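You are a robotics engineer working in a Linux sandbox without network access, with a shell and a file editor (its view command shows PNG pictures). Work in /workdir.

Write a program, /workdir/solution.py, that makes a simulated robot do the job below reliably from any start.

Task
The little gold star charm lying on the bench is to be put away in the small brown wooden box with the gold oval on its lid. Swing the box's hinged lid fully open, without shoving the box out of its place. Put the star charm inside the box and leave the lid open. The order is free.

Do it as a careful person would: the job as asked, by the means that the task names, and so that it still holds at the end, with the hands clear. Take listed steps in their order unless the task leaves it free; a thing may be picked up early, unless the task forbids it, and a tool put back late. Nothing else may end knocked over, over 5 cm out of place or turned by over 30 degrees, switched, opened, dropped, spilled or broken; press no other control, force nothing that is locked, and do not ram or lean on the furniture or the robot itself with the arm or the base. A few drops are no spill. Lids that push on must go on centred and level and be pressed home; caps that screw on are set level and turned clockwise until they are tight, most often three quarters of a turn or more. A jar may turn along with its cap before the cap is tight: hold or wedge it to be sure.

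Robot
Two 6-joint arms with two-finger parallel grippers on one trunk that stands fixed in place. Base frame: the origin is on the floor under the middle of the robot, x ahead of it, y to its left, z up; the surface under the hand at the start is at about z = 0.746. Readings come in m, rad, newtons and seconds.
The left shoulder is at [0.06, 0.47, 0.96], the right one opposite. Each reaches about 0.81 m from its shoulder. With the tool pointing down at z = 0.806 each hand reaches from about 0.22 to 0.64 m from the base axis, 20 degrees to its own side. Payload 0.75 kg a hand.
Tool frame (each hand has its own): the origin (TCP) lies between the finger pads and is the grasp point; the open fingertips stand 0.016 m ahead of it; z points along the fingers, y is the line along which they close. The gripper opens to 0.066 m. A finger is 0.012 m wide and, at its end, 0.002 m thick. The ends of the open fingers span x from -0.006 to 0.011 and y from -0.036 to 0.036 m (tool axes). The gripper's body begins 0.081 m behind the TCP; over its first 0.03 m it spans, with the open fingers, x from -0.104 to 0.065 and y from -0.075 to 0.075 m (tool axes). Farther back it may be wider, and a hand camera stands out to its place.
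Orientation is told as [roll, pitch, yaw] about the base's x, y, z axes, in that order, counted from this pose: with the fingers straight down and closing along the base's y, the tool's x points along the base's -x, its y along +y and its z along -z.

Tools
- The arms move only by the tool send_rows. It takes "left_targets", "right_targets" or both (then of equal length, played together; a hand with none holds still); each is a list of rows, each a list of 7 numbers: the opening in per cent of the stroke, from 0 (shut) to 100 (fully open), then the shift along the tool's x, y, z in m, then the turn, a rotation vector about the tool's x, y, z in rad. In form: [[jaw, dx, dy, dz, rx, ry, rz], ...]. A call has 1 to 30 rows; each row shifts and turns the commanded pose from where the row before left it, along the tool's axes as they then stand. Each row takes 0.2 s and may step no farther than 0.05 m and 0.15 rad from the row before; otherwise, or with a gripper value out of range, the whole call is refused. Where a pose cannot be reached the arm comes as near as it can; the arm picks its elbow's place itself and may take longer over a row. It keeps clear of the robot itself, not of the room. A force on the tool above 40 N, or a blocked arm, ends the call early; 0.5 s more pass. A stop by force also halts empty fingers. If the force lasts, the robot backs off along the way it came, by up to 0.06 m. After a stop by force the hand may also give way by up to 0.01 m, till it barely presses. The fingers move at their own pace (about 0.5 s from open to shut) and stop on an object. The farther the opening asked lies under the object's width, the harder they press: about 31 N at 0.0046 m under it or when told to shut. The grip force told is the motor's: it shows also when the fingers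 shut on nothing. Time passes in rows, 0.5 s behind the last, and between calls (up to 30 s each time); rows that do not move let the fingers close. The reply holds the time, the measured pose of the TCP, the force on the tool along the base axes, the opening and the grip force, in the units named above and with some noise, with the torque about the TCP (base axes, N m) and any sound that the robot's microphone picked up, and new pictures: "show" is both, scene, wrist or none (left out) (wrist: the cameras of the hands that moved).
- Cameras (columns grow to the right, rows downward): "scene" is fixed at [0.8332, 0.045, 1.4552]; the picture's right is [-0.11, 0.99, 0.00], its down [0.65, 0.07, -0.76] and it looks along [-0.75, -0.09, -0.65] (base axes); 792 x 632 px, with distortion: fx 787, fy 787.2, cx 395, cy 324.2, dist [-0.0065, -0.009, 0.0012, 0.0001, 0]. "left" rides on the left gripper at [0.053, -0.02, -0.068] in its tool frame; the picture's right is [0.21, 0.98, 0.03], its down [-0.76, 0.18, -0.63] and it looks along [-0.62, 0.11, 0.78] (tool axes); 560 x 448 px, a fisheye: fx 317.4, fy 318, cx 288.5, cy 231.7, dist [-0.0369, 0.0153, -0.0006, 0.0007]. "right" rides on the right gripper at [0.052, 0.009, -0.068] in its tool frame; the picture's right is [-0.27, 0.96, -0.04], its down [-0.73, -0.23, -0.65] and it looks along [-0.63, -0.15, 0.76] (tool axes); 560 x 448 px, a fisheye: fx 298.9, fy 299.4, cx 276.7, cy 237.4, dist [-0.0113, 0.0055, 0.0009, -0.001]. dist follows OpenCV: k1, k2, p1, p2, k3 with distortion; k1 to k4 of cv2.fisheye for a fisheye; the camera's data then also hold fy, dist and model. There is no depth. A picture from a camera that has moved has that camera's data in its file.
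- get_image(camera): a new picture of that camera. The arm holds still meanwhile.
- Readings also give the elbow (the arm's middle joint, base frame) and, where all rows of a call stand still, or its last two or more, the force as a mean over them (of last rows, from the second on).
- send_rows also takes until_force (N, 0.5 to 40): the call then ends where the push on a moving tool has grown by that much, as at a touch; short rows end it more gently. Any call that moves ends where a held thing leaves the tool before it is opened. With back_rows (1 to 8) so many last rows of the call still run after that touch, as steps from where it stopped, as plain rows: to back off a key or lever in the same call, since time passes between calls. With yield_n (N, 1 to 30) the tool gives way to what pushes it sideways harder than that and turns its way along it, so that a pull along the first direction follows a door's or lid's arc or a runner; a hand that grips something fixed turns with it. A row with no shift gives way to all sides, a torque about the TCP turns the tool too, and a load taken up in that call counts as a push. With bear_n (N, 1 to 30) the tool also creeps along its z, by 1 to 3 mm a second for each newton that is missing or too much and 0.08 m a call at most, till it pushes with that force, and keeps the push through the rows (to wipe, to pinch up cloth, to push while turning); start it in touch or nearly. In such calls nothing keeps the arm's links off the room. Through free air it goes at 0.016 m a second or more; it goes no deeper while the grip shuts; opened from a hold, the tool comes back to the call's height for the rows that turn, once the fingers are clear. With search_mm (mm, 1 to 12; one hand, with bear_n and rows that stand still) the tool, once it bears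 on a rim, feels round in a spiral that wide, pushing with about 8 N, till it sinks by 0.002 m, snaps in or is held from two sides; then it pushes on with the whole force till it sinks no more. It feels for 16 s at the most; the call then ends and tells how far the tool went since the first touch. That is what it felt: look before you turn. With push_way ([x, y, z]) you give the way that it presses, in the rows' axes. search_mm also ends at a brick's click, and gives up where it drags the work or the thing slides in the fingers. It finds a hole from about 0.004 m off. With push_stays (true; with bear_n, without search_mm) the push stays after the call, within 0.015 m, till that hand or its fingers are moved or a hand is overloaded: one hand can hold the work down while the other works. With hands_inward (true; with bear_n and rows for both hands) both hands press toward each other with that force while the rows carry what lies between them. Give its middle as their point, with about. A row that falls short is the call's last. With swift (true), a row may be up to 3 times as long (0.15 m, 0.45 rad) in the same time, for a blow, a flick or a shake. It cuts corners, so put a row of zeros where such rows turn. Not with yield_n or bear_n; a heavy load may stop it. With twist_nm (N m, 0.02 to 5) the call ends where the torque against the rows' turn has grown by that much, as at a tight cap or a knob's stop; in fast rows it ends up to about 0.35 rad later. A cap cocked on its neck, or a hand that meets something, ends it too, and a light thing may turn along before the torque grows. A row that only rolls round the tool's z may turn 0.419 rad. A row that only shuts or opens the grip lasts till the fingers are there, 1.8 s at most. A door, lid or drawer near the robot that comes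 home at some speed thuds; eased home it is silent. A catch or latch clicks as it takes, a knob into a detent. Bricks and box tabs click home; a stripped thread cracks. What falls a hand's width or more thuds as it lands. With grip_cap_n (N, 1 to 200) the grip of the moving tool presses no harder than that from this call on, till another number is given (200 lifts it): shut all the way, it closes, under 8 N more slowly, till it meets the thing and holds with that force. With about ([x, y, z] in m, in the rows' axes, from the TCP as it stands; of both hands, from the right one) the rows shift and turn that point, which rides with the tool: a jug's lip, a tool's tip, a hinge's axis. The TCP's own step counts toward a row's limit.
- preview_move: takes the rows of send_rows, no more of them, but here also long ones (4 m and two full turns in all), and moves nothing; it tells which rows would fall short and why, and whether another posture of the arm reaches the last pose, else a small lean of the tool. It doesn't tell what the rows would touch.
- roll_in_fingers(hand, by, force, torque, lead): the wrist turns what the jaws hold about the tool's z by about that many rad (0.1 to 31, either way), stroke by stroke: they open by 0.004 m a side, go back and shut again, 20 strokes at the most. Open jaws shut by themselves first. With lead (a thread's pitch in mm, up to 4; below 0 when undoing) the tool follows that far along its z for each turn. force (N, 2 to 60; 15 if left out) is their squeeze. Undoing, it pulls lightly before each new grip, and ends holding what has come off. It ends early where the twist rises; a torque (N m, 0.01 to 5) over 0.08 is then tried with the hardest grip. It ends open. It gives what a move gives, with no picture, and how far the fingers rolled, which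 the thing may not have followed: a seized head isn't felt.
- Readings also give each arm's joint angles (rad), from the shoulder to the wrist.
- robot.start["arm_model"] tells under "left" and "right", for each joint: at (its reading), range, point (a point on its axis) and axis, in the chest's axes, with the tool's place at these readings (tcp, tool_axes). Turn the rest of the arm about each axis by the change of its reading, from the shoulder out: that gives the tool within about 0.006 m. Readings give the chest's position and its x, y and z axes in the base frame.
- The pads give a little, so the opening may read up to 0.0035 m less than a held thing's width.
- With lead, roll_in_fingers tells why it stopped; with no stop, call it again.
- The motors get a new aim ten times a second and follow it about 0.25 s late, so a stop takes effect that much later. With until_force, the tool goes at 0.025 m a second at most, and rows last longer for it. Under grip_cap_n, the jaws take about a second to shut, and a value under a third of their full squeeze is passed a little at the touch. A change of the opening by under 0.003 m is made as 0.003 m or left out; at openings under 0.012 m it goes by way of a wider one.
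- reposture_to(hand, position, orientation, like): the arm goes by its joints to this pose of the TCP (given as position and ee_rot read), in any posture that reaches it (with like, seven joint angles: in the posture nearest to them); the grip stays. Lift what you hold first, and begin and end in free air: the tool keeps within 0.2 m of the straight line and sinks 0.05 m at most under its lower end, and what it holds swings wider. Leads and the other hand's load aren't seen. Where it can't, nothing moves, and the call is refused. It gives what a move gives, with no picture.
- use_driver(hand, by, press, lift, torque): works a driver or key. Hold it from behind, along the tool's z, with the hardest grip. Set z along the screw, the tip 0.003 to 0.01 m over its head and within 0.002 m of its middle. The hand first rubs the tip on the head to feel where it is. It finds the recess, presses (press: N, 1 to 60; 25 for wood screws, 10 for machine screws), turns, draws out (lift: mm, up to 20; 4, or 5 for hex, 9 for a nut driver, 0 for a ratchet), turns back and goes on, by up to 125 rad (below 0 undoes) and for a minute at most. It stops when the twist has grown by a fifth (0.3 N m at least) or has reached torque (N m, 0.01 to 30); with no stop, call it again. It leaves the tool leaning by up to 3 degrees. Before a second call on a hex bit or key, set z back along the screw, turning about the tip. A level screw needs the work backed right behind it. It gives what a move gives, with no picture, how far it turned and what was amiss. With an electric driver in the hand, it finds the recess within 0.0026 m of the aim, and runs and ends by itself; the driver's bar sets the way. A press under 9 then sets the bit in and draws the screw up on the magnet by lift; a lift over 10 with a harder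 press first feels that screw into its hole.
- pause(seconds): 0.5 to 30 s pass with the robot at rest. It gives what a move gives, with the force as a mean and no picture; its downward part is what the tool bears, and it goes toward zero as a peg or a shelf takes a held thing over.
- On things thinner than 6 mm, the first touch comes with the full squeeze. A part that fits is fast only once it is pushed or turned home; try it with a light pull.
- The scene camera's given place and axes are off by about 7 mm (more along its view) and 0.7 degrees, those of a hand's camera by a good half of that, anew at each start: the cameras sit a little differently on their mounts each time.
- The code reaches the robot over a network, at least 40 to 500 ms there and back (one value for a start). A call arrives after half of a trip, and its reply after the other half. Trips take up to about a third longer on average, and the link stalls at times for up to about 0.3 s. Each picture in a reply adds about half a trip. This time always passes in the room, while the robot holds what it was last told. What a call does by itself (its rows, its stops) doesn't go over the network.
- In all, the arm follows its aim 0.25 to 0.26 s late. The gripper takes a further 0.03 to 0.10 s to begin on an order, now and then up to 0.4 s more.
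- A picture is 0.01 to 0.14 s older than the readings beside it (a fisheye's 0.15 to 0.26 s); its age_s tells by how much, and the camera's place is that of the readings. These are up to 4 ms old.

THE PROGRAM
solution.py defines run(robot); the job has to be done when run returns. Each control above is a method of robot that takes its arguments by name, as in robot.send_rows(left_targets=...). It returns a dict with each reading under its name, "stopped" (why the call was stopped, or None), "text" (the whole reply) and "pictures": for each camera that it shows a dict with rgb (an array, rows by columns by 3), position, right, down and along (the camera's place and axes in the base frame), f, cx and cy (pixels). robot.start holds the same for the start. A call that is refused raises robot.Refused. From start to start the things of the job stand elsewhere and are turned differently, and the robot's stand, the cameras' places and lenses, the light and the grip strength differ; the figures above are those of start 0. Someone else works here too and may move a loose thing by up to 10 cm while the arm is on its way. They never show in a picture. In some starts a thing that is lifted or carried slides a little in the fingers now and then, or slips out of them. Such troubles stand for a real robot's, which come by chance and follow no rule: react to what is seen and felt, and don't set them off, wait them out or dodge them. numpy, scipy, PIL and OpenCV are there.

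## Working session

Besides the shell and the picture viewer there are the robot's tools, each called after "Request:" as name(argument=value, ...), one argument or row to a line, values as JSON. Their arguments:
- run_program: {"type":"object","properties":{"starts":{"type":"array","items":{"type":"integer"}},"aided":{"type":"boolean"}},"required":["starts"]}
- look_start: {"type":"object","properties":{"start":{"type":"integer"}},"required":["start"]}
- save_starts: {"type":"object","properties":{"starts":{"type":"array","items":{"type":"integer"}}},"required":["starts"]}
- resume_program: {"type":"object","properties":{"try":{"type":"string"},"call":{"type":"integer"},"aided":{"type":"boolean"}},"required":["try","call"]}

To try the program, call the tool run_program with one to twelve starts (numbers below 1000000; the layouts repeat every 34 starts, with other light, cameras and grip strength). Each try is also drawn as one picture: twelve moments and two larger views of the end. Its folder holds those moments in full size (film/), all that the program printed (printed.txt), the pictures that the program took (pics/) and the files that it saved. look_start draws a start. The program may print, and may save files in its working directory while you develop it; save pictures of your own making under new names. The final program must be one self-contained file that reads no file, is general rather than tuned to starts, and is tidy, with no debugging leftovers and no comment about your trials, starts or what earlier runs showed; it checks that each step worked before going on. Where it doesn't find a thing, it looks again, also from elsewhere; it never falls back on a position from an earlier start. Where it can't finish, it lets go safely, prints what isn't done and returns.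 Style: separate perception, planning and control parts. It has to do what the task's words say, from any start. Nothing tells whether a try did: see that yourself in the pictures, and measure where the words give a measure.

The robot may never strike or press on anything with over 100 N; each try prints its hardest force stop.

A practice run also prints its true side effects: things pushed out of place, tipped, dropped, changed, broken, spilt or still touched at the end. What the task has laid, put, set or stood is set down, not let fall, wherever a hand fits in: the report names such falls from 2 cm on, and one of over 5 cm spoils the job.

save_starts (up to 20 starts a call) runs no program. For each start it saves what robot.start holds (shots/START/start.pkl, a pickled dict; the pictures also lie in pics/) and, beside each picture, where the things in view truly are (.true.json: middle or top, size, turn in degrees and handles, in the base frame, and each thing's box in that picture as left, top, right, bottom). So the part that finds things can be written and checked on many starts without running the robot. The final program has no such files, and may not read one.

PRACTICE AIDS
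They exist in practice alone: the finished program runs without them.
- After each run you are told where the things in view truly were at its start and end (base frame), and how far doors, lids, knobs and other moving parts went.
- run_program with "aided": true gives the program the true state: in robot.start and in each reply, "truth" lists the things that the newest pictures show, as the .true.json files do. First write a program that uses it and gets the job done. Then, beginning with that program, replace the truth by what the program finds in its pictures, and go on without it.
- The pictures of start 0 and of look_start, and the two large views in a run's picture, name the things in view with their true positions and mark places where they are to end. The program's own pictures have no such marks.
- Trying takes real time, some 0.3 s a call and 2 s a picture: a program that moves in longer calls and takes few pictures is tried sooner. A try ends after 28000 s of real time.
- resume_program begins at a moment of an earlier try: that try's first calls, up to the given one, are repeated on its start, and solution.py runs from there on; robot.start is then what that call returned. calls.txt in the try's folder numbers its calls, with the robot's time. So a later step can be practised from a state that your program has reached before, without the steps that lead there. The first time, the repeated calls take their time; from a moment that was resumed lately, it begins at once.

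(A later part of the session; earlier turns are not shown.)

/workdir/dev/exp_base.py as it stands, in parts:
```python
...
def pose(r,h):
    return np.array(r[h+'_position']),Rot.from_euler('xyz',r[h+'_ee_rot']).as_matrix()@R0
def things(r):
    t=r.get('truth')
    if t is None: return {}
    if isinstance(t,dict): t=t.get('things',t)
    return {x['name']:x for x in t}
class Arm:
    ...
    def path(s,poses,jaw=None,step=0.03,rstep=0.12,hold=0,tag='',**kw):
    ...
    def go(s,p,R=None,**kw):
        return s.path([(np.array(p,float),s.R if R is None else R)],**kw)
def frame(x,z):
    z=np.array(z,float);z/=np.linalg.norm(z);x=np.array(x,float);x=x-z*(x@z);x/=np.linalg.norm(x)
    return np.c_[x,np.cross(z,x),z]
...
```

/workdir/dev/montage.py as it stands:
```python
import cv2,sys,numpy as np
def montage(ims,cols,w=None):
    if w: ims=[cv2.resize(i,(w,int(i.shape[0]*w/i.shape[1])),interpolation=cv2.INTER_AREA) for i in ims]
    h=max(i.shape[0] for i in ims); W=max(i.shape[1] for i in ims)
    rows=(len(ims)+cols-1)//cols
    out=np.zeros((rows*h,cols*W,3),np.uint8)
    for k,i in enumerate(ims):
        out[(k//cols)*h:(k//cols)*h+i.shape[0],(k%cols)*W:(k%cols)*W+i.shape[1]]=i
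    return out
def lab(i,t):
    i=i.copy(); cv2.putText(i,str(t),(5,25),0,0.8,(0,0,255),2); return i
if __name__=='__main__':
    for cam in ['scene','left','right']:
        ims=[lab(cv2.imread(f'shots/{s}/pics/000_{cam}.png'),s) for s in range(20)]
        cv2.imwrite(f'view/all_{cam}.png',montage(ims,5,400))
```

```bash
cd /workdir; ls runs/002_start6 runs/002_start6/pics; cut -c1-330 runs/002_start6/printed.txt | sed 's/ lid .*//' | grep -v '^right_'; head -5 runs/002_start6/calls.txt | cut -c1-300
```

```text
runs/002_start6:
calls.txt
film
film.png
log.pkl
pics
printed.txt
solution.py

runs/002_start6/pics:
000_left.json
000_left.png
000_right.json
000_right.png
000_scene.json
000_scene.png
003_left.json
003_left.png
003_scene.json
003_scene.png
005_left.json
005_left.png
005_scene.json
005_scene.png
006_left.json
006_left.png
007_left.json
007_left.png
008_left.json
008_left.png
008_scene.json
008_scene.png
037_left.json
037_left.png
0 still t 1.2 cmd [0.386  0.3941 1.0766] err mm [0.1 0.  0. ] deg [-0.1 -0.1  0. ] F [3.3, -0.9, 4.3] w 0.0659 0.0 None 
clock: 1.2
left_position: [0.3861, 0.3941, 1.0766]
left_ee_rot: [0.004, 0.009, -0.002]
left_force: [3.3, -0.9, 4.3]
left_mean force: [3.23, -0.95, 3.38]
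left_wrist_torque: [0.18, 0.33, -0.01]
left_width: 0.0659
left_grasp_force: 0.0
left_joint angles: [0.23, -0.073, 0.0, 1.602, -0.002, 1.625, 0.229]
left_elbow: [0.0958, 0.461, 1.264]
left joints allow a turn about the tool's z of: [3.142, -2.793]
chest position: [-0.0, -0.0001, 0.96]
chest axes: [[1.0, 0.0, 0.0], [0.0, 1.0, 0.0], [0.0, 0.0, 1.0]]
1 still t 2.4 cmd [0.386  0.3941 1.0766] err mm [0.1 0.  0. ] deg [-0.1 -0.1  0. ] F [3.5, -1.5, 3.7] w 0.0659 0.0 None 
2 high t 7.0 cmd [0.3671 0.1319 0.973 ] err mm [ 3.5 16.2  3.7] deg [ 0.5 -0.1 -6.3] F [-10.6, 12.3, -3.4] w 0.0659 0.0 None 
3 still t 8.3 cmd [0.3671 0.1319 0.973 ] err mm [ 3.8 15.4  4.2] deg [ 0.4 -0.1 -6.2] F [-11.4, 13.4, -2.8] w 0.0659 0.1 None 
4 mid t 10.0 cmd [0.353 0.146 0.893] err mm [ 5.1 16.8  8.3] deg [-0.  -0.7 -6.2] F [1.6, -3.2, 6.0] w 0.0659 0.1 None 
5 shut t 11.9 cmd [0.353 0.146 0.893] err mm [ 4.9 17.3  6.4] deg [-0.  -0.4 -6.3] F [-4.3, 3.0, 1.5] w 0.0 25.8 None 
6 half t 13.6 cmd [0.353 0.146 0.893] err mm [ 4.9 17.3  6.4] deg [-0.1 -0.4 -6.3] F [1.1, -2.9, 3.6] w 0.033 0.0 None 
7 low t 15.1 cmd [0.353 0.146 0.853] err mm [ 6.1 15.1  8.2] deg [-0.2 -0.5 -6.4] F [2.6, -2.0, 6.6] w 0.033 0.0 None 
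clock: 15.1
left_position: [0.3591, 0.1611, 0.8612]
left_ee_rot: [-0.004, 0.009, 2.245]
left_force: [2.6, -2.0, 6.6]
left_mean force: [2.87, -1.25, 5.59]
left_wrist_torque: [0.31, 0.16, -0.09]
left_width: 0.033
left_grasp_force: 0.0
left_joint angles: [0.803, 0.394, 0.0, 1.712, -0.003, 1.026, 3.047]
left_elbow: [0.178, 0.3481, 1.2139]
left joints allow a turn about the tool's z of: [6.109, 0.0]
chest position: [-0.0, -0.0001, 0.96]
chest axes: [[1.0, 0.0, 0.0], [0.0, 1.0, 0.0], [0.0, 0.0, 1.0]]
8 [1, 0, 0] t 16.0 cmd [0.356 0.146 0.853] err mm [ 2.8 15.7  5.6] deg [-0.  -0.2 -6.4] F [-6.6, 6.2, 2.2] w 0.033 0.0 None 
9 [1, 0, 0] t 16.8 cmd [0.359 0.146 0.853] err mm [ 1.4 15.   4.4] deg [ 0.1 -0.1 -6.4] F [-11.8, 11.6, 1.6] w 0.033 0.1 None 
10 [1, 0, 0] t 17.6 cmd [0.362 0.146 0.853] err mm [ 1.4 14.1  3.4] deg [-0.  -0.2 -6.3] F [-11.8, 10.6, 0.1] w 0.033 0.1 None 
11 [1, 0, 0] t 18.4 cmd [0.365 0.146 0.853] err mm [ 2.5 13.6  3.8] deg [ 0.1 -0.1 -6.3] F [-11.5, 11.2, 0.0] w 0.033 0.1 None 
12 [-1, 0, 0] t 19.2 cmd [0.362 0.146 0.853] err mm [ 5.5 13.6  3.7] deg [ 0.1 -0.1 -6.3] F [-0.6, 1.9, 1.8] w 0.033 0.0 None 
13 [-1, 0, 0] t 20.0 cmd [0.359 0.146 0.853] err mm [ 6.9 14.   2.6] deg [ 0.2  0.  -6.4] F [5.5, -5.8, 3.2] w 0.033 0.0 None 
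14 [-1, 0, 0] t 20.9 cmd [0.356 0.146 0.853] err mm [ 6.2 14.4 -0.5] deg [ 0.5  0.3 -6.4] F [8.4, -7.3, 0.1] w 0.033 0.1 None 
15 [-1, 0, 0] t 21.7 cmd [0.353 0.146 0.853] err mm [ 6.1 16.  -3.2] deg [ 0.8  0.7 -6.4] F [10.5, -8.1, -1.3] w 0.033 0.1 None 
16 [0, 1, 0] t 22.5 cmd [0.353 0.149 0.853] err mm [ 3.6 15.6 -6.3] deg [ 1.1  1.  -6.4] F [11.4, -12.2, -3.5] w 0.033 0.1 None 
17 [0, 1, 0] t 23.3 cmd [0.353 0.152 0.853] err mm [ 3.6 14.2 -7.1] deg [ 1.2  1.1 -6.4] F [11.6, -12.6, -3.3] w 0.033 0.0 None 
18 [0, 1, 0] t 24.1 cmd [0.353 0.155 0.853] err mm [ 4.6 13.9 -7.1] deg [ 1.2  1.2 -6.3] F [12.6, -13.1, -3.4] w 0.033 0.1 None 
19 [0, 1, 0] t 24.9 cmd [0.353 0.158 0.853] err mm [ 4.8 13.8 -6.8] deg [ 1.2  1.2 -6.3] F [12.1, -12.5, -3.8] w 0.033 0.0 None 
20 [0, -1, 0] t 25.7 cmd [0.353 0.155 0.853] err mm [ 4.8 16.9 -6.8] deg [ 1.2  1.2 -6.3] F [6.1, -6.0, -6.2] w 0.033 0.0 None 
21 [0, -1, 0] t 26.5 cmd [0.353 0.152 0.853] err mm [ 3.8 19.  -6.7] deg [ 1.2  1.2 -6.4] F [1.1, 0.9, -6.9] w 0.033 0.1 None 
22 [0, -1, 0] t 27.3 cmd [0.353 0.149 0.853] err mm [ 3.2 18.9 -5.4] deg [ 1.1  1.  -6.4] F [-3.7, 4.2, -5.7] w 0.033 0.1 None 
23 [0, -1, 0] t 28.1 cmd [0.353 0.146 0.853] err mm [ 4.6 17.5 -2.3] deg [ 0.6  0.5 -6.4] F [-6.1, 7.7, -3.8] w 0.033 0.1 None 
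24 [0, 0, 1] t 29.0 cmd [0.353 0.146 0.856] err mm [ 3.3 17.7 -4.7] deg [ 0.9  0.8 -6.4] F [-3.8, 5.6, -5.3] w 0.033 0.0 None 
25 [0, 0, 1] t 29.8 cmd [0.353 0.146 0.859] err mm [ 3.4 17.5 -6.8] deg [ 1.1  1.  -6.4] F [-3.8, 4.3, -7.0] w 0.033 0.0 None 
26 [0, 0, 1] t 30.6 cmd [0.353 0.146 0.862] err mm [ 2.9 18.  -8.9] deg [ 1.3  1.1 -6.4] F [-2.3, 3.4, -7.7] w 0.033 0.1 None 
27 [0, 0, 1] t 31.4 cmd [0.353 0.146 0.865] err mm [  2.5  18.4 -11.6] deg [ 1.5  1.4 -6.4] F [-1.5, 1.8, -8.8] w 0.033 0.0 None 
28 [0, 0, -1] t 32.2 cmd [0.353 0.146 0.862] err mm [ 2.5 18.4 -8.5] deg [ 1.5  1.4 -6.4] F [1.3, -2.3, -5.8] w 0.033 0.0 None 
29 [0, 0, -1] t 33.0 cmd [0.353 0.146 0.859] err mm [ 3.5 17.2 -5.5] deg [ 1.2  1.1 -6.4] F [6.8, -4.9, -2.6] w 0.033 0.2 None 
30 [0, 0, -1] t 33.8 cmd [0.353 0.146 0.856] err mm [ 4.8 15.9 -2.6] deg [ 0.7  0.6 -6.4] F [6.7, -6.2, 0.2] w 0.033 0.1 None 
31 [0, 0, -1] t 34.7 cmd [0.353 0.146 0.853] err mm [ 5.3 15.   0.3] deg [ 0.6  0.4 -6.4] F [3.7, -3.8, 1.0] w 0.033 0.0 None 
{'stopped': None, 'text': "left hand would fall short: row 2 (row 2: the arm would meet the robot's body; short by 0.038 m and 0.0 rad; no clear posture reaches the last pose from here)", 'left hand would fall short': "row 2 (row 2: the arm would meet the robot's body; short by 0.038 m and 0.0 rad; no clear posture reaches the l
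dict_keys(['stopped', 'text', 'taken', 'truth', 'pictures']) taken
1 1.2 s send_rows
2 2.4 s send_rows
3 7.0 s send_rows
4 8.3 s send_rows
5 10.0 s send_rows
```

View /workdir/runs/002_start6/film.png

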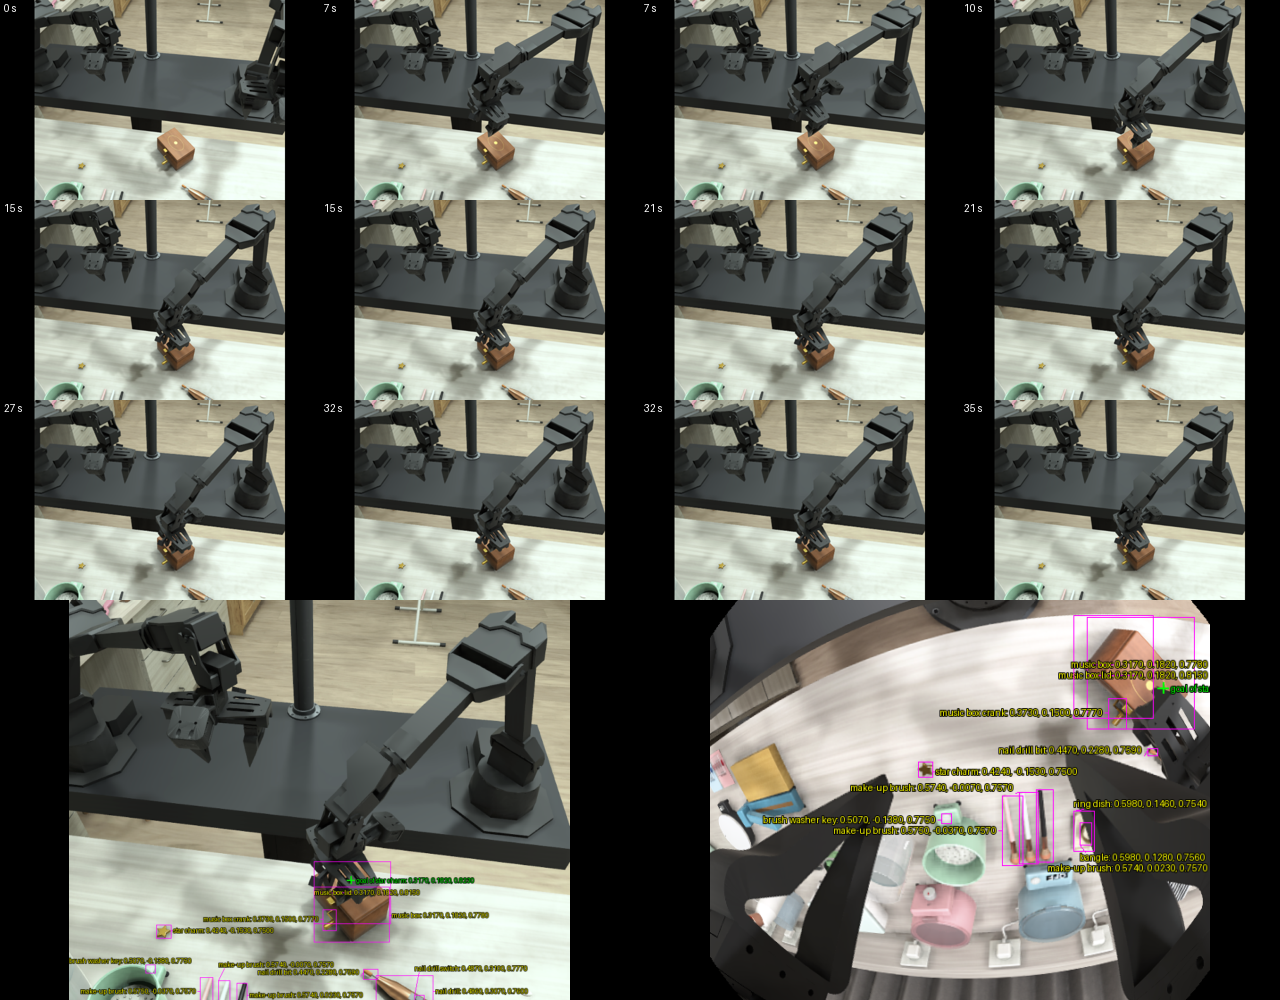

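```bash
cd /workdir; cat > dev/kin0.py <<'E'
import numpy as np
from scipy.spatial.transform import Rotation as Rot
J=[0,1,3,4,5,6]
class Kin:
    def __init__(s,start,h):
        m=start['arm_model'][h];s.c=np.array(start['chest position']);s.A=np.array(start['chest axes']).T
        s.at=np.array(m['at'])[J];s.pt=np.array(m['point'])[J];s.ax=np.array(m['axis'])[J];s.ax/=np.linalg.norm(s.ax,axis=1)[:,None]
        s.rng=np.array(m['range'])[J];s.tcp=np.array(m['tcp']);s.R=Rot.from_matrix(np.array(m['tool_axes']).T).as_matrix()
    def fk(s,q,jac=False):
        R=np.eye(3);t=np.zeros(3);ax=[];pt=[]
        Rs=Rot.from_rotvec(s.ax*(q-s.at)[:,None]).as_matrix()
        for j in range(6):
            ax.append(R@s.ax[j]);pt.append(R@s.pt[j]+t)
            t=t+R@(s.pt[j]-Rs[j]@s.pt[j]);R=R@Rs[j]
        p=R@s.tcp+t
        if jac:
            ax=np.array(ax);return p+s.c,R@s.R,np.r_[np.cross(ax,p-np.array(pt)).T,ax.T]
        return p+s.c,R@s.R
    def ik(s,p,R,q):
        q=q.copy()
        for i in range(50):
            a,B,Jm=s.fk(q,True);e=np.r_[p-a,Rot.from_matrix(R@B.T).as_rotvec()]
            if np.linalg.norm(e)<1e-7:break
            d=Jm.T@np.linalg.solve(Jm@Jm.T+1e-6*np.eye(6),e);q+=d*min(1,0.3/np.abs(d).max())
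        return q
E
cat > dev/a1.py <<'E'
import pickle,sys;sys.path.insert(0,'dev')
from kin0 import *;from exp_base import pose
np.set_printoptions(suppress=True,linewidth=200)
D=pickle.load(open(sys.argv[1]+'/log.pkl','rb'))
for i,e in enumerate(D['log']):
    h=e['h'];K=Kin(D['start'],h);r=e['r'];q=np.array(r[h+'_joint angles'])[J]
    p,R=pose(r,h);a,B,Jm=K.fk(q,True)
    qm=K.ik(p,R,q)
    qc=K.ik(e['p'],e['R'],q)
    tau=Jm.T@np.r_[r[h+'_force'],r[h+'_wrist_torque']]
    print(i,e['tag'][:10].ljust(10),((a-p)*1e3).round(1),'q',(qm*1e3).round(0),'qc-q',((qc-qm)*1e3).round(1),'tau',tau.round(2))
E
python3 dev/a1.py runs/002_start6
python3 -c "
import sys;sys.path.insert(0,'dev')
from montage import *
cv2.imwrite('view/a.png',montage([cv2.imread(f'runs/002_start6/pics/{n}_left.png') for n in ['003','005','006','007','008','037']],3))"
```

```text
0 still      [ 0.1 -0.1 -0.3] q [ 230.  -75. 1603.   -2. 1624.  227.] qc-q [ 0.5  0.5 -0.5 -0.7  1.2  0.5] tau [ 0.05 -0.68 -1.56 -0.08 -0.31 -0.01]
1 still      [ 0.1 -0.1 -0.3] q [ 230.  -75. 1603.   -2. 1624.  227.] qc-q [ 0.5  0.5 -0.5 -0.7  1.2  0.5] tau [ 0.19 -0.43 -1.43  0.04 -0.37  0.03]
2 high       [ 0.3 -0.   0.4] q [ 807.  325. 1410.   -7. 1411. 3053.] qc-q [ 26.8  32.  -36.4   7.4   0.1 135.9] tau [-0.34  1.62  5.4  -0.26  3.61 -0.07]
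3 still      [ 0.2  0.6 -0.3] q [ 807.  326. 1405.   -7. 1412. 3056.] qc-q [ 26.1  30.3 -32.1   7.3  -1.5 133.2] tau [-0.43  1.11  5.34 -0.3   3.65 -0.07]
4 mid        [0.1 0.2 0.3] q [ 804.  327. 1669.   -9. 1135. 3055.] qc-q [ 31.4  43.5 -38.4   8.9   4.7 135.8] tau [ 0.48 -2.39 -2.38  0.09 -0.32 -0.02]
5 shut       [-0.  -0.5  0.5] q [ 802.  331. 1670.   -5. 1134. 3049.] qc-q [ 33.6  39.8 -39.5   4.9   5.2 141.7] tau [ 0.41 -0.67  0.93  0.19  0.69  0.02]
6 half       [ 0.2 -0.3  0.5] q [ 802.  331. 1670.   -4. 1134. 3048.] qc-q [ 34.   39.7 -39.4   3.7   5.1 142.6] tau [ 0.59 -1.67 -1.87  0.11 -0.53 -0.06]
7 low        [-0.1 -0.1  0.2] q [ 803.  394. 1713.   -4. 1025. 3049.] qc-q [ 32.6  38.3 -32.6   3.5   3.6 142. ] tau [-0.12 -2.82 -2.52 -0.22 -0.33 -0.09]
8 [1, 0, 0]  [-0.4 -0.3 -0.2] q [ 802.  400. 1712.   -2. 1026. 3047.] qc-q [ 28.7  37.4 -41.3   2.    6.1 138.8] tau [ 0.2  -0.    2.66 -0.04  1.83 -0.01]
9 [1, 0, 0]  [-0.4  0.  -0.2] q [ 800.  408. 1704.   -2. 1029. 3046.] qc-q [ 25.1  35.5 -43.    2.2   7.7 135.1] tau [ 0.17  0.69  5.13  0.    2.98 -0.01]
10 [1, 0, 0]  [ 0.2  0.3 -0. ] q [ 797.  416. 1694.   -2. 1028. 3044.] qc-q [ 23.7  33.  -42.8   2.   12.  131.9] tau [0.43 1.25 5.23 0.1  2.82 0.  ]
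11 [1, 0, 0]  [-0.  -0.  -0.2] q [ 791.  426. 1676.   -2. 1038. 3038.] qc-q [ 24.6  29.3 -35.2   2.2   6.1 132.7] tau [ 0.15  1.27  5.26 -0.03  2.82 -0.03]
12 [-1, 0, 0] [-0.  -0.  -0.1] q [ 791.  426. 1676.   -2. 1038. 3038.] qc-q [ 29.5  23.3 -25.3   2.2   2.2 137.6] tau [-0.33 -0.57  0.19 -0.27  0.39 -0.07]
13 [-1, 0, 0] [-0.4 -0.3 -0. ] q [ 793.  426. 1681.   -3. 1037. 3039.] qc-q [ 32.4  17.9 -20.4   2.5  -0.3 142.3] tau [ 0.15 -2.   -3.42 -0.11 -1.37 -0.08]
14 [-1, 0, 0] [-0.3  0.5 -0. ] q [ 799.  427. 1691.   -3. 1034. 3044.] qc-q [ 31.6  10.6 -20.    3.4  -1.4 142.1] tau [-0.26 -0.87 -3.61 -0.32 -1.85 -0.13]
15 [-1, 0, 0] [-0.2  0.2  0.1] q [ 801.  427. 1702.   -2. 1030. 3045.] qc-q [ 34.7   5.4 -21.9   1.9  -1.5 146. ] tau [-0.72 -0.57 -4.06 -0.5  -2.3  -0.09]
16 [0, 1, 0]  [ 0.  -0.1 -0. ] q [ 801.  426. 1716.   -3. 1024. 3046.] qc-q [ 29.8  -0.2 -24.8   2.7   0.  140.6] tau [ 0.23 -0.04 -4.81 -0.1  -2.99 -0.09]
17 [0, 1, 0]  [ 0.2 -0.   0. ] q [ 799.  426. 1719.   -3. 1024. 3045.] qc-q [ 27.6  -6.3 -17.6   3.1  -4.  137.2] tau [ 0.2  -0.18 -5.03  0.01 -3.07  0.02]
18 [0, 1, 0]  [-0.1  0.2 -0.3] q [ 792.  424. 1723.   -1. 1024. 3038.] qc-q [ 29.8 -10.3 -11.    1.2  -8.8 139.3] tau [ 0.12 -0.32 -5.45 -0.04 -3.33 -0.01]
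19 [0, 1, 0]  [ 0.5 -0.5  0.6] q [ 787.  418. 1731.   -1. 1021. 3033.] qc-q [ 30.1 -10.6  -9.4   1.4 -10.1 139.6] tau [ 0.15 -0.03 -5.05 -0.08 -3.16 -0.03]
20 [0, -1, 0] [-0.  -0.1  0.1] q [ 787.  418. 1732.   -1. 1021. 3033.] qc-q [ 35.1  -4.3 -20.    1.4  -5.8 144.5] tau [ 0.03  1.72 -1.51 -0.15 -1.67 -0.06]
21 [0, -1, 0] [-0.2 -0.4 -0. ] q [ 790.  418. 1732.   -1. 1021. 3035.] qc-q [ 36.6   2.2 -30.6   1.3  -1.7 147.1] tau [-0.5   2.69  1.45 -0.35 -0.26 -0.1 ]
22 [0, -1, 0] [-0.1  0.2 -0.1] q [ 796.  418. 1726.   -3. 1023. 3042.] qc-q [ 34.5   8.2 -35.4   2.9   1.3 144.1] tau [-0.04  2.72  3.12 -0.19  0.77 -0.09]
23 [0, -1, 0] [-0.1  0.1  0.3] q [ 801.  417. 1715.   -1. 1023. 3046.] qc-q [ 34.9  15.1 -34.7   1.4   5.7 145.3] tau [-0.32  2.35  4.13 -0.29  1.6  -0.1 ]
24 [0, 0, 1]  [ 0.3 -0.4  0.2] q [ 803.  417. 1713.   -2. 1032. 3047.] qc-q [ 32.7  10.1 -35.6   2.2   4.6 143.7] tau [-0.41  2.63  3.37 -0.33  0.96 -0.09]
25 [0, 0, 1]  [-0.   0.1  0.1] q [ 803.  418. 1707.   -3. 1040. 3048.] qc-q [ 32.4   3.9 -33.2   2.6   4.4 143.2] tau [-0.02  3.26  3.46 -0.13  0.77 -0.09]
26 [0, 0, 1]  [-0.1  0.1  0.3] q [ 804.  418. 1705.   -3. 1048. 3048.] qc-q [ 32.1  -0.3 -34.3   3.1   4.7 142.7] tau [-0.22  3.35  3.   -0.21  0.4  -0.08]
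27 [0, 0, 1]  [ 0.1 -0.1  0.5] q [ 803.  418. 1703.   -2. 1055. 3049.] qc-q [ 32.3  -6.  -35.3   2.5   6.3 142.3] tau [ 0.04  3.61  2.65 -0.17  0.03 -0.11]
28 [0, 0, -1] [ 0.1 -0.1  0.4] q [ 803.  418. 1703.   -2. 1055. 3049.] qc-q [ 32.3  -1.  -31.8   2.5  -2.2 142.3] tau [ 0.36  2.4   0.74  0.01 -0.34 -0.08]
29 [0, 0, -1] [0.1 0.1 0.4] q [ 804.  419. 1702.   -3. 1048. 3049.] qc-q [ 31.9   3.6 -27.7   2.9  -3.7 141.7] tau [-0.52  0.58 -1.94 -0.36 -1.31 -0.11]
30 [0, 0, -1] [ 0.2 -0.   0.4] q [ 803.  418. 1703.   -2. 1036. 3047.] qc-q [ 32.5   9.5 -26.3   1.7  -0.2 143.8] tau [-0.12 -0.7  -2.94 -0.23 -1.46 -0.1 ]
31 [0, 0, -1] [-0.1 -0.6  0.5] q [ 804.  418. 1704.   -3. 1031. 3050.] qc-q [ 31.2  14.5 -23.4   3.5  -2.8 140.6] tau [ 0.05 -0.64 -1.79 -0.09 -0.7  -0.06]
```

View /workdir/view/a.png

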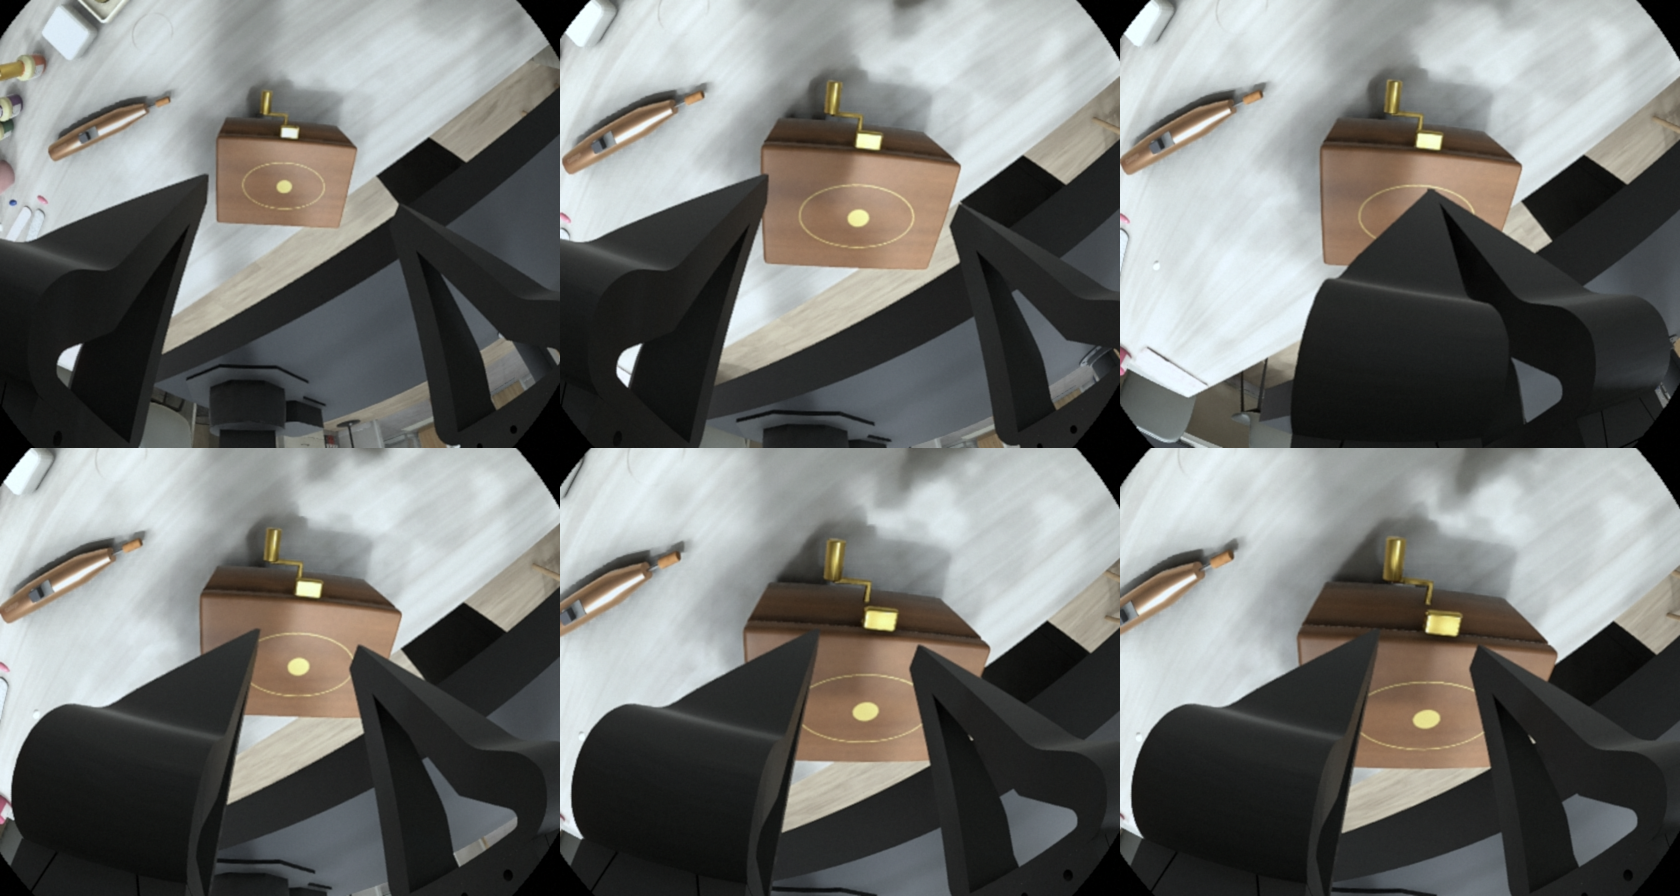

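```bash
cd /workdir; cat > dev/e2.py <<'E'
def main(robot):
    T=things(robot.start)
    lid=T['music box lid'];ax=np.array(lid['axis']);ax/=np.linalg.norm(ax)
    up=np.array([0,0,1.]);f=np.cross(up,ax);H=np.array(lid['handles'][0]);P=np.array(lid['pivot']);C=np.array(lid['centre'])
    rng=np.random.default_rng(0)
    for h,sg in (('left',1),('right',-1)):
        a=Arm(robot,h);K=Kin(robot.start,h);home=(a.p,a.R)
        sh=np.array([0.06,0.47*sg,0]);d=C-sh;d[2]=0;dist=np.linalg.norm(d);d/=dist
        base=C-d*max(0.04,dist-0.55)
        for k,(yaw,hh,tilt) in enumerate([(0,0.2,0),(0,0.1,0),(0.8,0.12,0),(-0.8,0.12,0),(0,0.12,0.4),(0,0.07,0)]):
            dd=Rot.from_rotvec(up*yaw).apply(d)
            a.go(base+up*hh+0.04*(d-dd),frame(-dd,-up+d*tilt),hold=2,show='both' if k==1 else 'wrist',tag='view')
        a.go(base+up*0.13,hold=2,tag='up')
        if h=='left':
            q=K.ik(a.p,a.R,np.array(a.r[h+'_joint angles'])[J])
            for s in (1,-1,1):
                for k in range(7):
                    q=q+s*np.array([0.008,0.008,0.008,0.008,0.008,0.008])
                    a.go(*K.fk(q),tag=f'j{s}')
            for s in (-1,1):
                q=q+s*0.05
                a.go(*K.fk(q),tag=f'J{s}')
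                a.go(*K.fk(q),tag=f'still')
                a.go(*K.fk(q),tag=f'still',hold=10)
        a.go(np.array([0.3,0.4*sg,1.08]),home[1])
E
cat dev/exp_base.py dev/kin0.py dev/e2.py > solution.py
```

```text
(no output)
```

Request:
run_program(
  starts=[0,1],
  aided=true,
)

```text
start 0: the program ran to its end; ended at 67 s after 43 calls; force stops 0; side effects: none; picture: runs/003_start0/film.png
truly, at the start (base frame, m): music box lid middle [0.282, 0.133, 0.819], turned to 6.6 degrees (shut 0.0, open 100.0); star charm middle [0.416, -0.213, 0.749], turned -110.0 degrees; music box middle [0.282, 0.133, 0.777], turned 82.0 degrees; music box crank middle [0.346, 0.141, 0.776], turned to 0.5 degrees (shut 0.0, open 360.0); brush washer key middle [0.499, -0.234, 0.774], slid to -0.0 (shut 0.0, open 0.002); bangle middle [0.55, 0.029, 0.755], turned -101.0 degrees; ring dish middle [0.553, 0.047, 0.752], turned -101.0 degrees; nail drill switch middle [0.52, 0.268, 0.776], slid to 0.0 (shut 0.0, open 0.008); ring middle [0.545, 0.092, 0.753], turned -101.0 degrees; make-up brush middle [0.572, -0.076, 0.756], turned -2.0 degrees; make-up brush middle [0.571, -0.106, 0.756], turned -2.0 degrees; brush washer mat middle [0.567, -0.236, 0.78], turned to -0.0 degrees (shut 0.0, open 360.0); brush washer middle [0.553, -0.235, 0.785], turned -92.0 degrees; make-up brush middle [0.57, -0.136, 0.756], turned -2.0 degrees; nail drill middle [0.522, 0.265, 0.759], turned -62.0 degrees; ring middle [0.58, 0.085, 0.754], turned -101.0 degrees
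truly, at the end (base frame, m): 
truly, parts that move: music box lid turns from 0 (shut) to 100 (open) degrees: 6.6 at the start, 6.6 to 6.6 on the way, 6.6 at the end; music box crank turns from 0 (shut) to 360 (open) degrees: 0.5 at the start, 0.5 to 0.5 on the way, 0.5 at the end; brush washer key slides from 0 (shut) to 2 (open) mm: -0 at the start, -0 to -0 on the way, -0 at the end; nail drill switch slides from 0 (shut) to 8 (open) mm: 0 at the start, 0 to 0 on the way, 0 at the end; brush washer mat turns from 0 (shut) to 360 (open) degrees: -0 at the start, -0 to -0 on the way, -0 at the end; nail drill bit turns from 0 (shut) to 360 (open) degrees: 0 at the start, 0 to 0 on the way, 0 at the end
-2.5, 3.7] w 0.066 0.1 None  lid 6.6 box [0.282, 0.133, 0.777] 82.0 0
28 J-1 t 34.5 cmd [0.2555 0.1672 0.9452] err mm [ -3.2   2.7 -10.8] deg [1.7 1.1 0.3] F [-2.1, 0.8, -7.5] w 0.066 0.1 None  lid 6.6 box [0.282, 0.133, 0.777] 82.0 0
29 still t 35.3 cmd [0.2555 0.1672 0.9452] err mm [-2.3  2.3 -9.9] deg [1.6 1.  0.3] F [-0.6, 0.5, -7.2] w 0.066 0.0 None  lid 6.6 box [0.282, 0.133, 0.777] 82.0 0
30 still t 38.1 cmd [0.2555 0.1672 0.9452] err mm [-2.2  2.3 -9.8] deg [1.6 1.  0.3] F [-0.5, 0.6, -6.7] w 0.066 0.1 None  lid 6.6 box [0.282, 0.133, 0.777] 82.0 0
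31 J1 t 39.1 cmd [0.2182 0.1767 0.9163] err mm [ 5.7 -2.7  6.3] deg [-1.2 -1.  -0.3] F [2.4, -2.0, 3.9] w 0.066 0.1 None  lid 6.6 box [0.282, 0.133, 0.777] 82.0 0
32 still t 39.9 cmd [0.2182 0.1767 0.9163] err mm [ 5.1 -2.   5.4] deg [-0.8 -0.7 -0.3] F [0.2, 1.1, 2.3] w 0.066 0.1 None  lid 6.6 box [0.282, 0.133, 0.777] 82.0 0
33 still t 42.7 cmd [0.2182 0.1767 0.9163] err mm [ 5.1 -2.   5.4] deg [-0.8 -0.7 -0.3] F [0.6, -1.0, 2.8] w 0.066 0.1 None  lid 6.6 box [0.282, 0.133, 0.777] 82.0 0
34  t 45.3 cmd [0.3  0.4  1.08] err mm [ 0.3 -0.2 -7.4] deg [-0.3  1.3 -0.3] F [-0.5, -0.2, -9.1] w 0.066 0.1 None  lid 6.6 box [0.282, 0.133, 0.777] 82.0 0
35 view t 48.5 cmd [0.25   0.0461 1.019 ] err mm [ 1.1 -2.5  3.3] deg [ 0.4 -0.5 -0.4] F [-2.9, -8.1, -1.4] w 0.066 0.1 None  lid 6.6 box [0.282, 0.133, 0.777] 82.0 0
36 view t 50.3 cmd [0.25   0.0461 0.919 ] err mm [  1.6  -1.  -14.8] deg [-1.7  0.3 -0.3] F [11.5, 30.0, 2.1] w 0.066 0.1 None  lid 6.6 box [0.282, 0.133, 0.777] 82.0 0
37 view t 52.8 cmd [0.2811 0.0476 0.939 ] err mm [-0.5  1.3  3.7] deg [ 0.4 -0.4 -0. ] F [-12.0, -28.4, -7.3] w 0.066 0.1 None  lid 6.6 box [0.282, 0.133, 0.777] 82.0 0
38 view t 56.6 cmd [0.2273 0.0674 0.939 ] err mm [ 1.2 -0.8  1.6] deg [-0.  -0.3  0.2] F [-6.4, -21.8, -4.7] w 0.066 0.1 None  lid 6.6 box [0.282, 0.133, 0.777] 82.0 0
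39 view t 59.4 cmd [0.25   0.0461 0.939 ] err mm [ -0.   -0.4 -13.7] deg [-1.4  0.3 -0.1] F [7.0, 20.7, 0.0] w 0.066 0.0 None  lid 6.6 box [0.282, 0.133, 0.777] 82.0 0
40 view t 61.3 cmd [0.25   0.0461 0.889 ] err mm [0.4 0.2 4.1] deg [ 0.3 -0.4 -0. ] F [-9.3, -24.6, -2.3] w 0.066 0.0 None  lid 6.6 box [0.282, 0.133, 0.777] 82.0 0
41 up t 62.7 cmd [0.25   0.0461 0.949 ] err mm [ 0.1 -0.7 -7.9] deg [-0.9  0.   0. ] F [-6.0, -13.5, -7.4] w 0.066 0.2 None  lid 6.6 box [0.282, 0.133, 0.777] 82.0 0
42  t 66.5 cmd [ 0.3  -0.4   1.08] err mm [ 0.  -0.6 -7.3] deg [0.8 1.1 0.2] F [1.0, 0.6, -8.4] w 0.066 0.0 None

start 1: the program ran to its end; ended at 69 s after 43 calls; force stops 0; side effects: none; picture: runs/003_start1/film.png
truly, at the start (base frame, m): music box lid middle [0.329, 0.004, 0.822], turned to -0.0 degrees (shut 0.0, open 100.0); star charm middle [0.398, -0.161, 0.757], turned 63.0 degrees; music box middle [0.329, 0.004, 0.785], turned 98.0 degrees; music box crank middle [0.388, 0.03, 0.784], turned to 0.5 degrees (shut 0.0, open 360.0); nail drill bit middle [0.364, 0.264, 0.766], turned to 0.0 degrees (shut 0.0, open 360.0); ring middle [0.463, 0.177, 0.761], turned -68.0 degrees; bangle middle [0.5, 0.131, 0.763], turned -68.0 degrees; ring dish middle [0.494, 0.147, 0.76], turned -68.0 degrees; ring middle [0.497, 0.191, 0.762], turned -68.0 degrees; felt cleaning pad middle [0.505, 0.252, 0.768]; nail drill switch middle [0.384, 0.354, 0.784], slid to 0.0 (shut 0.0, open 0.008); make-up brush middle [0.51, 0.031, 0.764], turned 4.0 degrees; nail drill middle [0.383, 0.35, 0.767], turned -102.0 degrees; make-up brush middle [0.513, 0.002, 0.764], turned 4.0 degrees; nail polish cap middle [0.523, 0.341, 0.809], turned -64.0 degrees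; brush washer key middle [0.477, -0.147, 0.782], slid to -0.0 (shut 0.0, open 0.002)
truly, at the end (base frame, m): music box lid middle [0.329, 0.004, 0.822], turned to -0.0 degrees (shut 0.0, open 100.0); star charm middle [0.398, -0.161, 0.757], turned 63.0 degrees; music box middle [0.329, 0.004, 0.785], turned 98.0 degrees; bag sealer arm middle [0.4, -0.53, 0.821], turned to -0.0 degrees (shut 0.0, open 18.0); nail drill switch middle [0.384, 0.354, 0.784], slid to 0.0 (shut 0.0, open 0.008); nail drill middle [0.383, 0.35, 0.767], turned -102.0 degrees; packing board middle [0.322, -0.533, 0.766], turned -86.0 degrees; water jug middle [0.488, -0.301, 0.817], turned -79.0 degrees; nail drill bit middle [0.364, 0.264, 0.766], turned to 0.0 degrees (shut 0.0, open 360.0); nail polish cap middle [0.523, 0.341, 0.809], turned -64.0 degrees; bag sealer middle [0.402, -0.548, 0.78], turned -86.0 degrees; nail polish bottle middle [0.521, 0.377, 0.778], turned -83.0 degrees; nail polish bottle middle [0.523, 0.341, 0.778], turned -64.0 degrees; felt cleaning pad middle [0.505, 0.252, 0.768]; tin of wax middle [0.573, -0.35, 0.771], turned -86.0 degrees; tin of wax middle [0.578, -0.425, 0.771], turned -86.0 degrees
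truly, parts that move: music box lid turns from 0 (shut) to 100 (open) degrees: -0 at the start, -0 to -0 on the way, -0 at the end; music box crank turns from 0 (shut) to 360 (open) degrees: 0.5 at the start, 0.5 to 0.5 on the way, 0.5 at the end; nail drill bit turns from 0 (shut) to 360 (open) degrees: 0 at the start, 0 to 0 on the way, 0 at the end; nail drill switch slides from 0 (shut) to 8 (open) mm: 0 at the start, 0 to 0 on the way, 0 at the end; brush washer key slides from 0 (shut) to 2 (open) mm: -0 at the start, -0 to -0 on the way, -0 at the end; brush washer mat turns from 0 (shut) to 360 (open) degrees: -0 at the start, -0 to -0 on the way, -0 at the end; bag sealer arm turns from 0 (shut) to 18 (open) degrees: -0 at the start, -0 to -0 on the way, -0 at the end
md [0.304  0.0389 0.9473] err mm [ -3.2   4.1 -17.3] deg [2.1 1.3 0.4] F [0.4, -0.7, -6.0] w 0.066 0.1 None  lid -0.0 box [0.329, 0.004, 0.785] 98.0 0
29 still t 37.0 cmd [0.304  0.0389 0.9473] err mm [ -1.7   4.2 -16.6] deg [2.  1.2 0.4] F [0.6, -1.3, -6.9] w 0.066 0.2 None  lid -0.0 box [0.329, 0.004, 0.785] 98.0 0
30 still t 39.9 cmd [0.304  0.0389 0.9473] err mm [ -1.7   4.2 -16.6] deg [2.  1.2 0.4] F [-0.5, -0.8, -7.1] w 0.066 0.1 None  lid -0.0 box [0.329, 0.004, 0.785] 98.0 0
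31 J1 t 40.9 cmd [0.2624 0.0444 0.9105] err mm [ 5.1 -2.2  8.2] deg [-1.  -1.2 -0.2] F [0.2, -1.7, 4.3] w 0.066 0.1 None  lid -0.0 box [0.329, 0.004, 0.785] 98.0 0
32 still t 41.7 cmd [0.2624 0.0444 0.9105] err mm [ 4.7 -2.   7.7] deg [-0.9 -1.1 -0.2] F [1.2, -1.8, 4.9] w 0.066 0.1 None  lid -0.0 box [0.329, 0.004, 0.785] 98.0 0
33 still t 44.5 cmd [0.2624 0.0444 0.9105] err mm [ 4.7 -2.   7.7] deg [-0.9 -1.1 -0.2] F [1.4, -2.0, 3.8] w 0.066 0.0 None  lid -0.0 box [0.329, 0.004, 0.785] 98.0 0
34  t 48.0 cmd [0.3  0.4  1.08] err mm [ 0.9 -0.9 -6. ] deg [-0.3  1.  -0.2] F [2.6, -0.7, -8.8] w 0.066 0.0 None  lid -0.0 box [0.329, 0.004, 0.785] 98.0 0
35 view t 50.8 cmd [ 0.3093 -0.0308  1.022 ] err mm [ 1.2 -0.3  3.9] deg [ 0.2 -0.1 -0.4] F [-10.6, -20.0, -8.1] w 0.066 0.0 None  lid -0.0 box [0.329, 0.004, 0.785] 98.0 0
36 view t 52.7 cmd [ 0.3093 -0.0308  0.922 ] err mm [ 0.1 -0.1  5.7] deg [ 0.3 -0.2 -0.2] F [2.0, 3.6, 5.6] w 0.066 0.0 None  lid -0.0 box [0.329, 0.004, 0.785] 98.0 0
37 view t 55.2 cmd [ 0.3402 -0.0344  0.942 ] err mm [-1.1  0.7  1.7] deg [ 0.2 -0.1  0.1] F [-11.6, -16.9, -4.1] w 0.066 0.0 None  lid -0.0 box [0.329, 0.004, 0.785] 98.0 0
38 view t 59.1 cmd [ 0.2903 -0.0061  0.942 ] err mm [ 1.4 -1.7  0.9] deg [ 0.1 -0.2  0.1] F [-8.4, -16.4, -4.2] w 0.066 0.1 None  lid -0.0 box [0.329, 0.004, 0.785] 98.0 0
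39 view t 61.8 cmd [ 0.3093 -0.0308  0.942 ] err mm [ -1.   -0.1 -12.2] deg [-1.6  0.5 -0.3] F [7.7, 15.5, -1.1] w 0.066 0.0 None  lid -0.0 box [0.329, 0.004, 0.785] 98.0 0
40 view t 63.7 cmd [ 0.3093 -0.0308  0.892 ] err mm [-0.9  0.5  2. ] deg [ 0.2 -0.3 -0.2] F [-9.5, -16.4, -1.0] w 0.066 0.1 None  lid -0.0 box [0.329, 0.004, 0.785] 98.0 0
41 up t 65.4 cmd [ 0.3093 -0.0308  0.952 ] err mm [ -0.2   0.7 -16.7] deg [-1.8  0.7 -0.3] F [0.4, 1.3, -7.1] w 0.066 0.0 None  lid -0.0 box [0.329, 0.004, 0.785] 98.0 0
42  t 68.8 cmd [ 0.3  -0.4   1.08] err mm [ 1.1  3.1 -2.3] deg [0.6 0.4 0.3] F [10.8, 3.2, 4.1] w 0.066 0.0 None  lid -0.0 box [0.329, 0.004, 0.785] 98.0 0
```

```bash
cd /workdir; sed -i "s/print(i,e\['tag'\].*/print(i,e['tag'][:6].ljust(6),'qc-q',((qc-qm)*1e3).round(1))/" dev/a1.py; paste <(python3 dev/a1.py runs/003_start0) <(python3 dev/a1.py runs/003_start1 | cut -d'q' -f3-) | tr -s ' '
python3 -c "
import sys,glob;sys.path.insert(0,'dev')
from montage import *
cv2.imwrite('view/a.png',montage([cv2.imread(f) for f in sorted(glob.glob('runs/003_start0/pics/*t.png'))[2:]],4,400))"
```

```text
0 view qc-q [ 1.1 2.8 7.7 2. -1.5 -1.5]	 [-0. 11.5 -7.7 4.1 1.2 -7.9]
1 view qc-q [ 0.8 7.4 11.4 1.1 -4.8 -2. ]	 [ -2. 8. 16.4 3.1 -14.4 -7.9]
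2 view qc-q [ 2.9 8.1 -2.7 3.3 -2.9 2.4]	 [-0.1 12.1 -9.7 5.6 6.4 -2.1]
3 view qc-q [-2.1 6.5 -1.2 1.8 -0.1 -2.1]	 [ -4.2 11.5 -6.2 4.7 -0. -11. ]
4 view qc-q [ 4. -14.8 7.6 -3.1 -5.3 7.7]	 [ 1.2 -23.2 5.6 1.3 -6.8 1.9]
5 view qc-q [ 1.2 9.9 -7.5 -0. 6.5 3. ]	 [ -0.3 14.9 -12.6 4.2 6.7 -4.9]
6 up qc-q [ -0.1 -20.4 -7.1 0. 6.6 1.6]	 [ -1.3 -24.7 -15. 4.9 7.7 -6.3]
7 j1 qc-q [ 2. -12.9 1.9 3.4 2. -0.6]	 [ 3.1 -16.7 -7.3 3.6 4.1 0.4]
8 j1 qc-q [ 4.7 -3.8 6.1 0.5 7.8 7.7]	 [ 1.6 -9.5 0.2 10.1 8.4 -0.9]
9 j1 qc-q [ 1.1 4.4 8.6 5.1 3.5 -1.9]	 [ 3.1 -0.4 -1.1 11.5 8.8 3.3]
10 j1 qc-q [ 3.4 7.5 12.6 6.9 -0.4 4.3]	 [5.9 5.8 2.3 3. 4.7 1.8]
11 j1 qc-q [ 2.9 8.3 11.3 7.5 3.7 1.2]	 [ 4.7 12.7 5.1 7.5 2.5 0.6]
12 j1 qc-q [ 3.1 11. 6.7 5.4 6.3 0.5]	 [ 2.6 16.9 1. 6.5 8.1 -0.5]
13 j1 qc-q [ 3.4 12.4 6.2 4. 9. 5.7]	 [ 2.3 12.9 5.6 7.2 4. 1.4]
14 j-1 qc-q [-0.7 4. -1.4 -1. -1.2 -3.3]	 [-5.4 4.2 -2.2 6.3 -2.8 -6.8]
15 j-1 qc-q [-3.9 -5.2 -8.6 2.2 -2.6 -4.9]	 [-2. -4.4 0.4 1.3 -7.3 -5.6]
16 j-1 qc-q [ -2.9 -12.4 -6.6 2.5 -7.9 -6.5]	 [ -1.2 -10.2 -0.7 -1. -6.9 -7.2]
17 j-1 qc-q [ -3.6 -17.1 -10.5 1.4 -0.8 -1.3]	 [ -2.1 -17.6 -7.1 -1. -3.6 -1.7]
18 j-1 qc-q [ -3.9 -18.9 -8.5 0.9 -4.2 -6. ]	 [ -2.8 -26.5 -6.1 2. -5.1 -4.4]
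19 j-1 qc-q [ -0.5 -21.9 -7.2 -4.3 -5.8 3.3]	 [ -3.9 -33.5 -5.7 3.8 -4.8 -8.7]
20 j-1 qc-q [ -5.7 -23.3 -3. 1.9 -8.8 -6.7]	 [ -4.9 -34.5 -2.3 4.6 -5.2 -10.7]
21 j1 qc-q [ 0.7 -15. 5.8 5.7 0.2 3.2]	 [ 1.6 -27.2 4.4 6.5 2.8 -3.5]
22 j1 qc-q [ 4.4 -6.3 7.6 3.5 4.9 2.4]	 [ 3.1 -20.4 4.1 4.8 6.4 -0.8]
23 j1 qc-q [-0.5 2.4 5. 7.3 6. 0.8]	 [ 3.3 -13.4 9.2 8.1 4.6 0.9]
24 j1 qc-q [3.2 9.8 7.9 5.8 6.1 3.6]	 [ 1.1 -4. 3.2 7.9 8.5 1.6]
25 j1 qc-q [2.4 9.2 8. 5.2 4.1 1.4]	 [ 4.6 2.8 10.7 5.1 2.9 -1.2]
26 j1 qc-q [6. 9.4 8.4 4.2 6. 7.8]	 [-0.6 9.4 10.3 10.9 4.2 -5.3]
27 j1 qc-q [-0.2 8.2 10.1 5.5 2.5 -2.5]	 [ 1.9 7.9 13.3 5.2 2.5 1.2]
28 J-1 qc-q [ -3.3 -22.7 -9.8 -0.3 -2.4 -8.4]	 [ -0.8 -24.3 -18.4 -1.9 -0.2 -7.1]
29 still qc-q [ -1.9 -22.8 -6.4 -0.2 -3.8 -7. ]	 [ 1.8 -24.7 -15.2 -1.8 -1. -4.5]
30 still qc-q [ -1.7 -22.8 -5.9 -0.2 -4.1 -6.8]	 [ 1.8 -24.7 -15.2 -1.8 -1. -4.5]
31 J1 qc-q [ 6.8 11.2 11.6 6.8 4.5 9.1]	 [ 3. 10.3 13.2 10.7 1.7 3.8]
32 still qc-q [ 7.2 7. 13. 5.3 -1.6 9.7]	 [ 2.5 9.7 12.3 10.6 1.2 3.3]
33 still qc-q [ 7.2 7. 13. 5.3 -1.6 9.7]	 [ 2.5 9.7 12.3 10.6 1.2 3.3]
34 qc-q [ 8.1 -13. -14. -10.7 7.2 12.5]	 [ 6. -13. -9.2 -10.6 6.6 8.4]
35 view qc-q [ 1.6 -19.9 55.8 5.5 -25.9 -3.2]	 [ 2.4 0.8 11.8 0. -7.6 -5.2]
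36 view qc-q [ 1.6 -34.9 14.7 4.9 -9.8 -3.7]	 [ 0.3 9.7 2.8 0. -5.5 -3.3]
37 view qc-q [-3.1 3.4 6. 3.7 -0.6 -2.8]	 [-2.4 4.3 -1.8 -0.3 1.7 -1. ]
38 view qc-q [ 0.5 3.8 -1.9 5.8 -0.9 3.9]	 [ 3.3 6.6 -8.4 1.6 4.5 5.5]
39 view qc-q [ -1. -25.6 1.1 4.2 0. -3.5]	 [ -5.4 -25.9 3.5 12.9 -5.2 -16. ]
40 view qc-q [-1.3 8.1 -1.2 5.1 0.1 -2. ]	 [-3.2 5.6 -2.9 3.2 2.3 -7.7]
41 up qc-q [ -1.2 -12.4 -3.6 5. 1. -1. ]	 [ -2.8 -37.3 7.3 4.7 -3. -8.9]
42 qc-q [ 17. -7.7 -18. -18.4 11.4 19.9]	 [ -0.7 -8.3 -0.7 -12.5 5.4 3.5]
```

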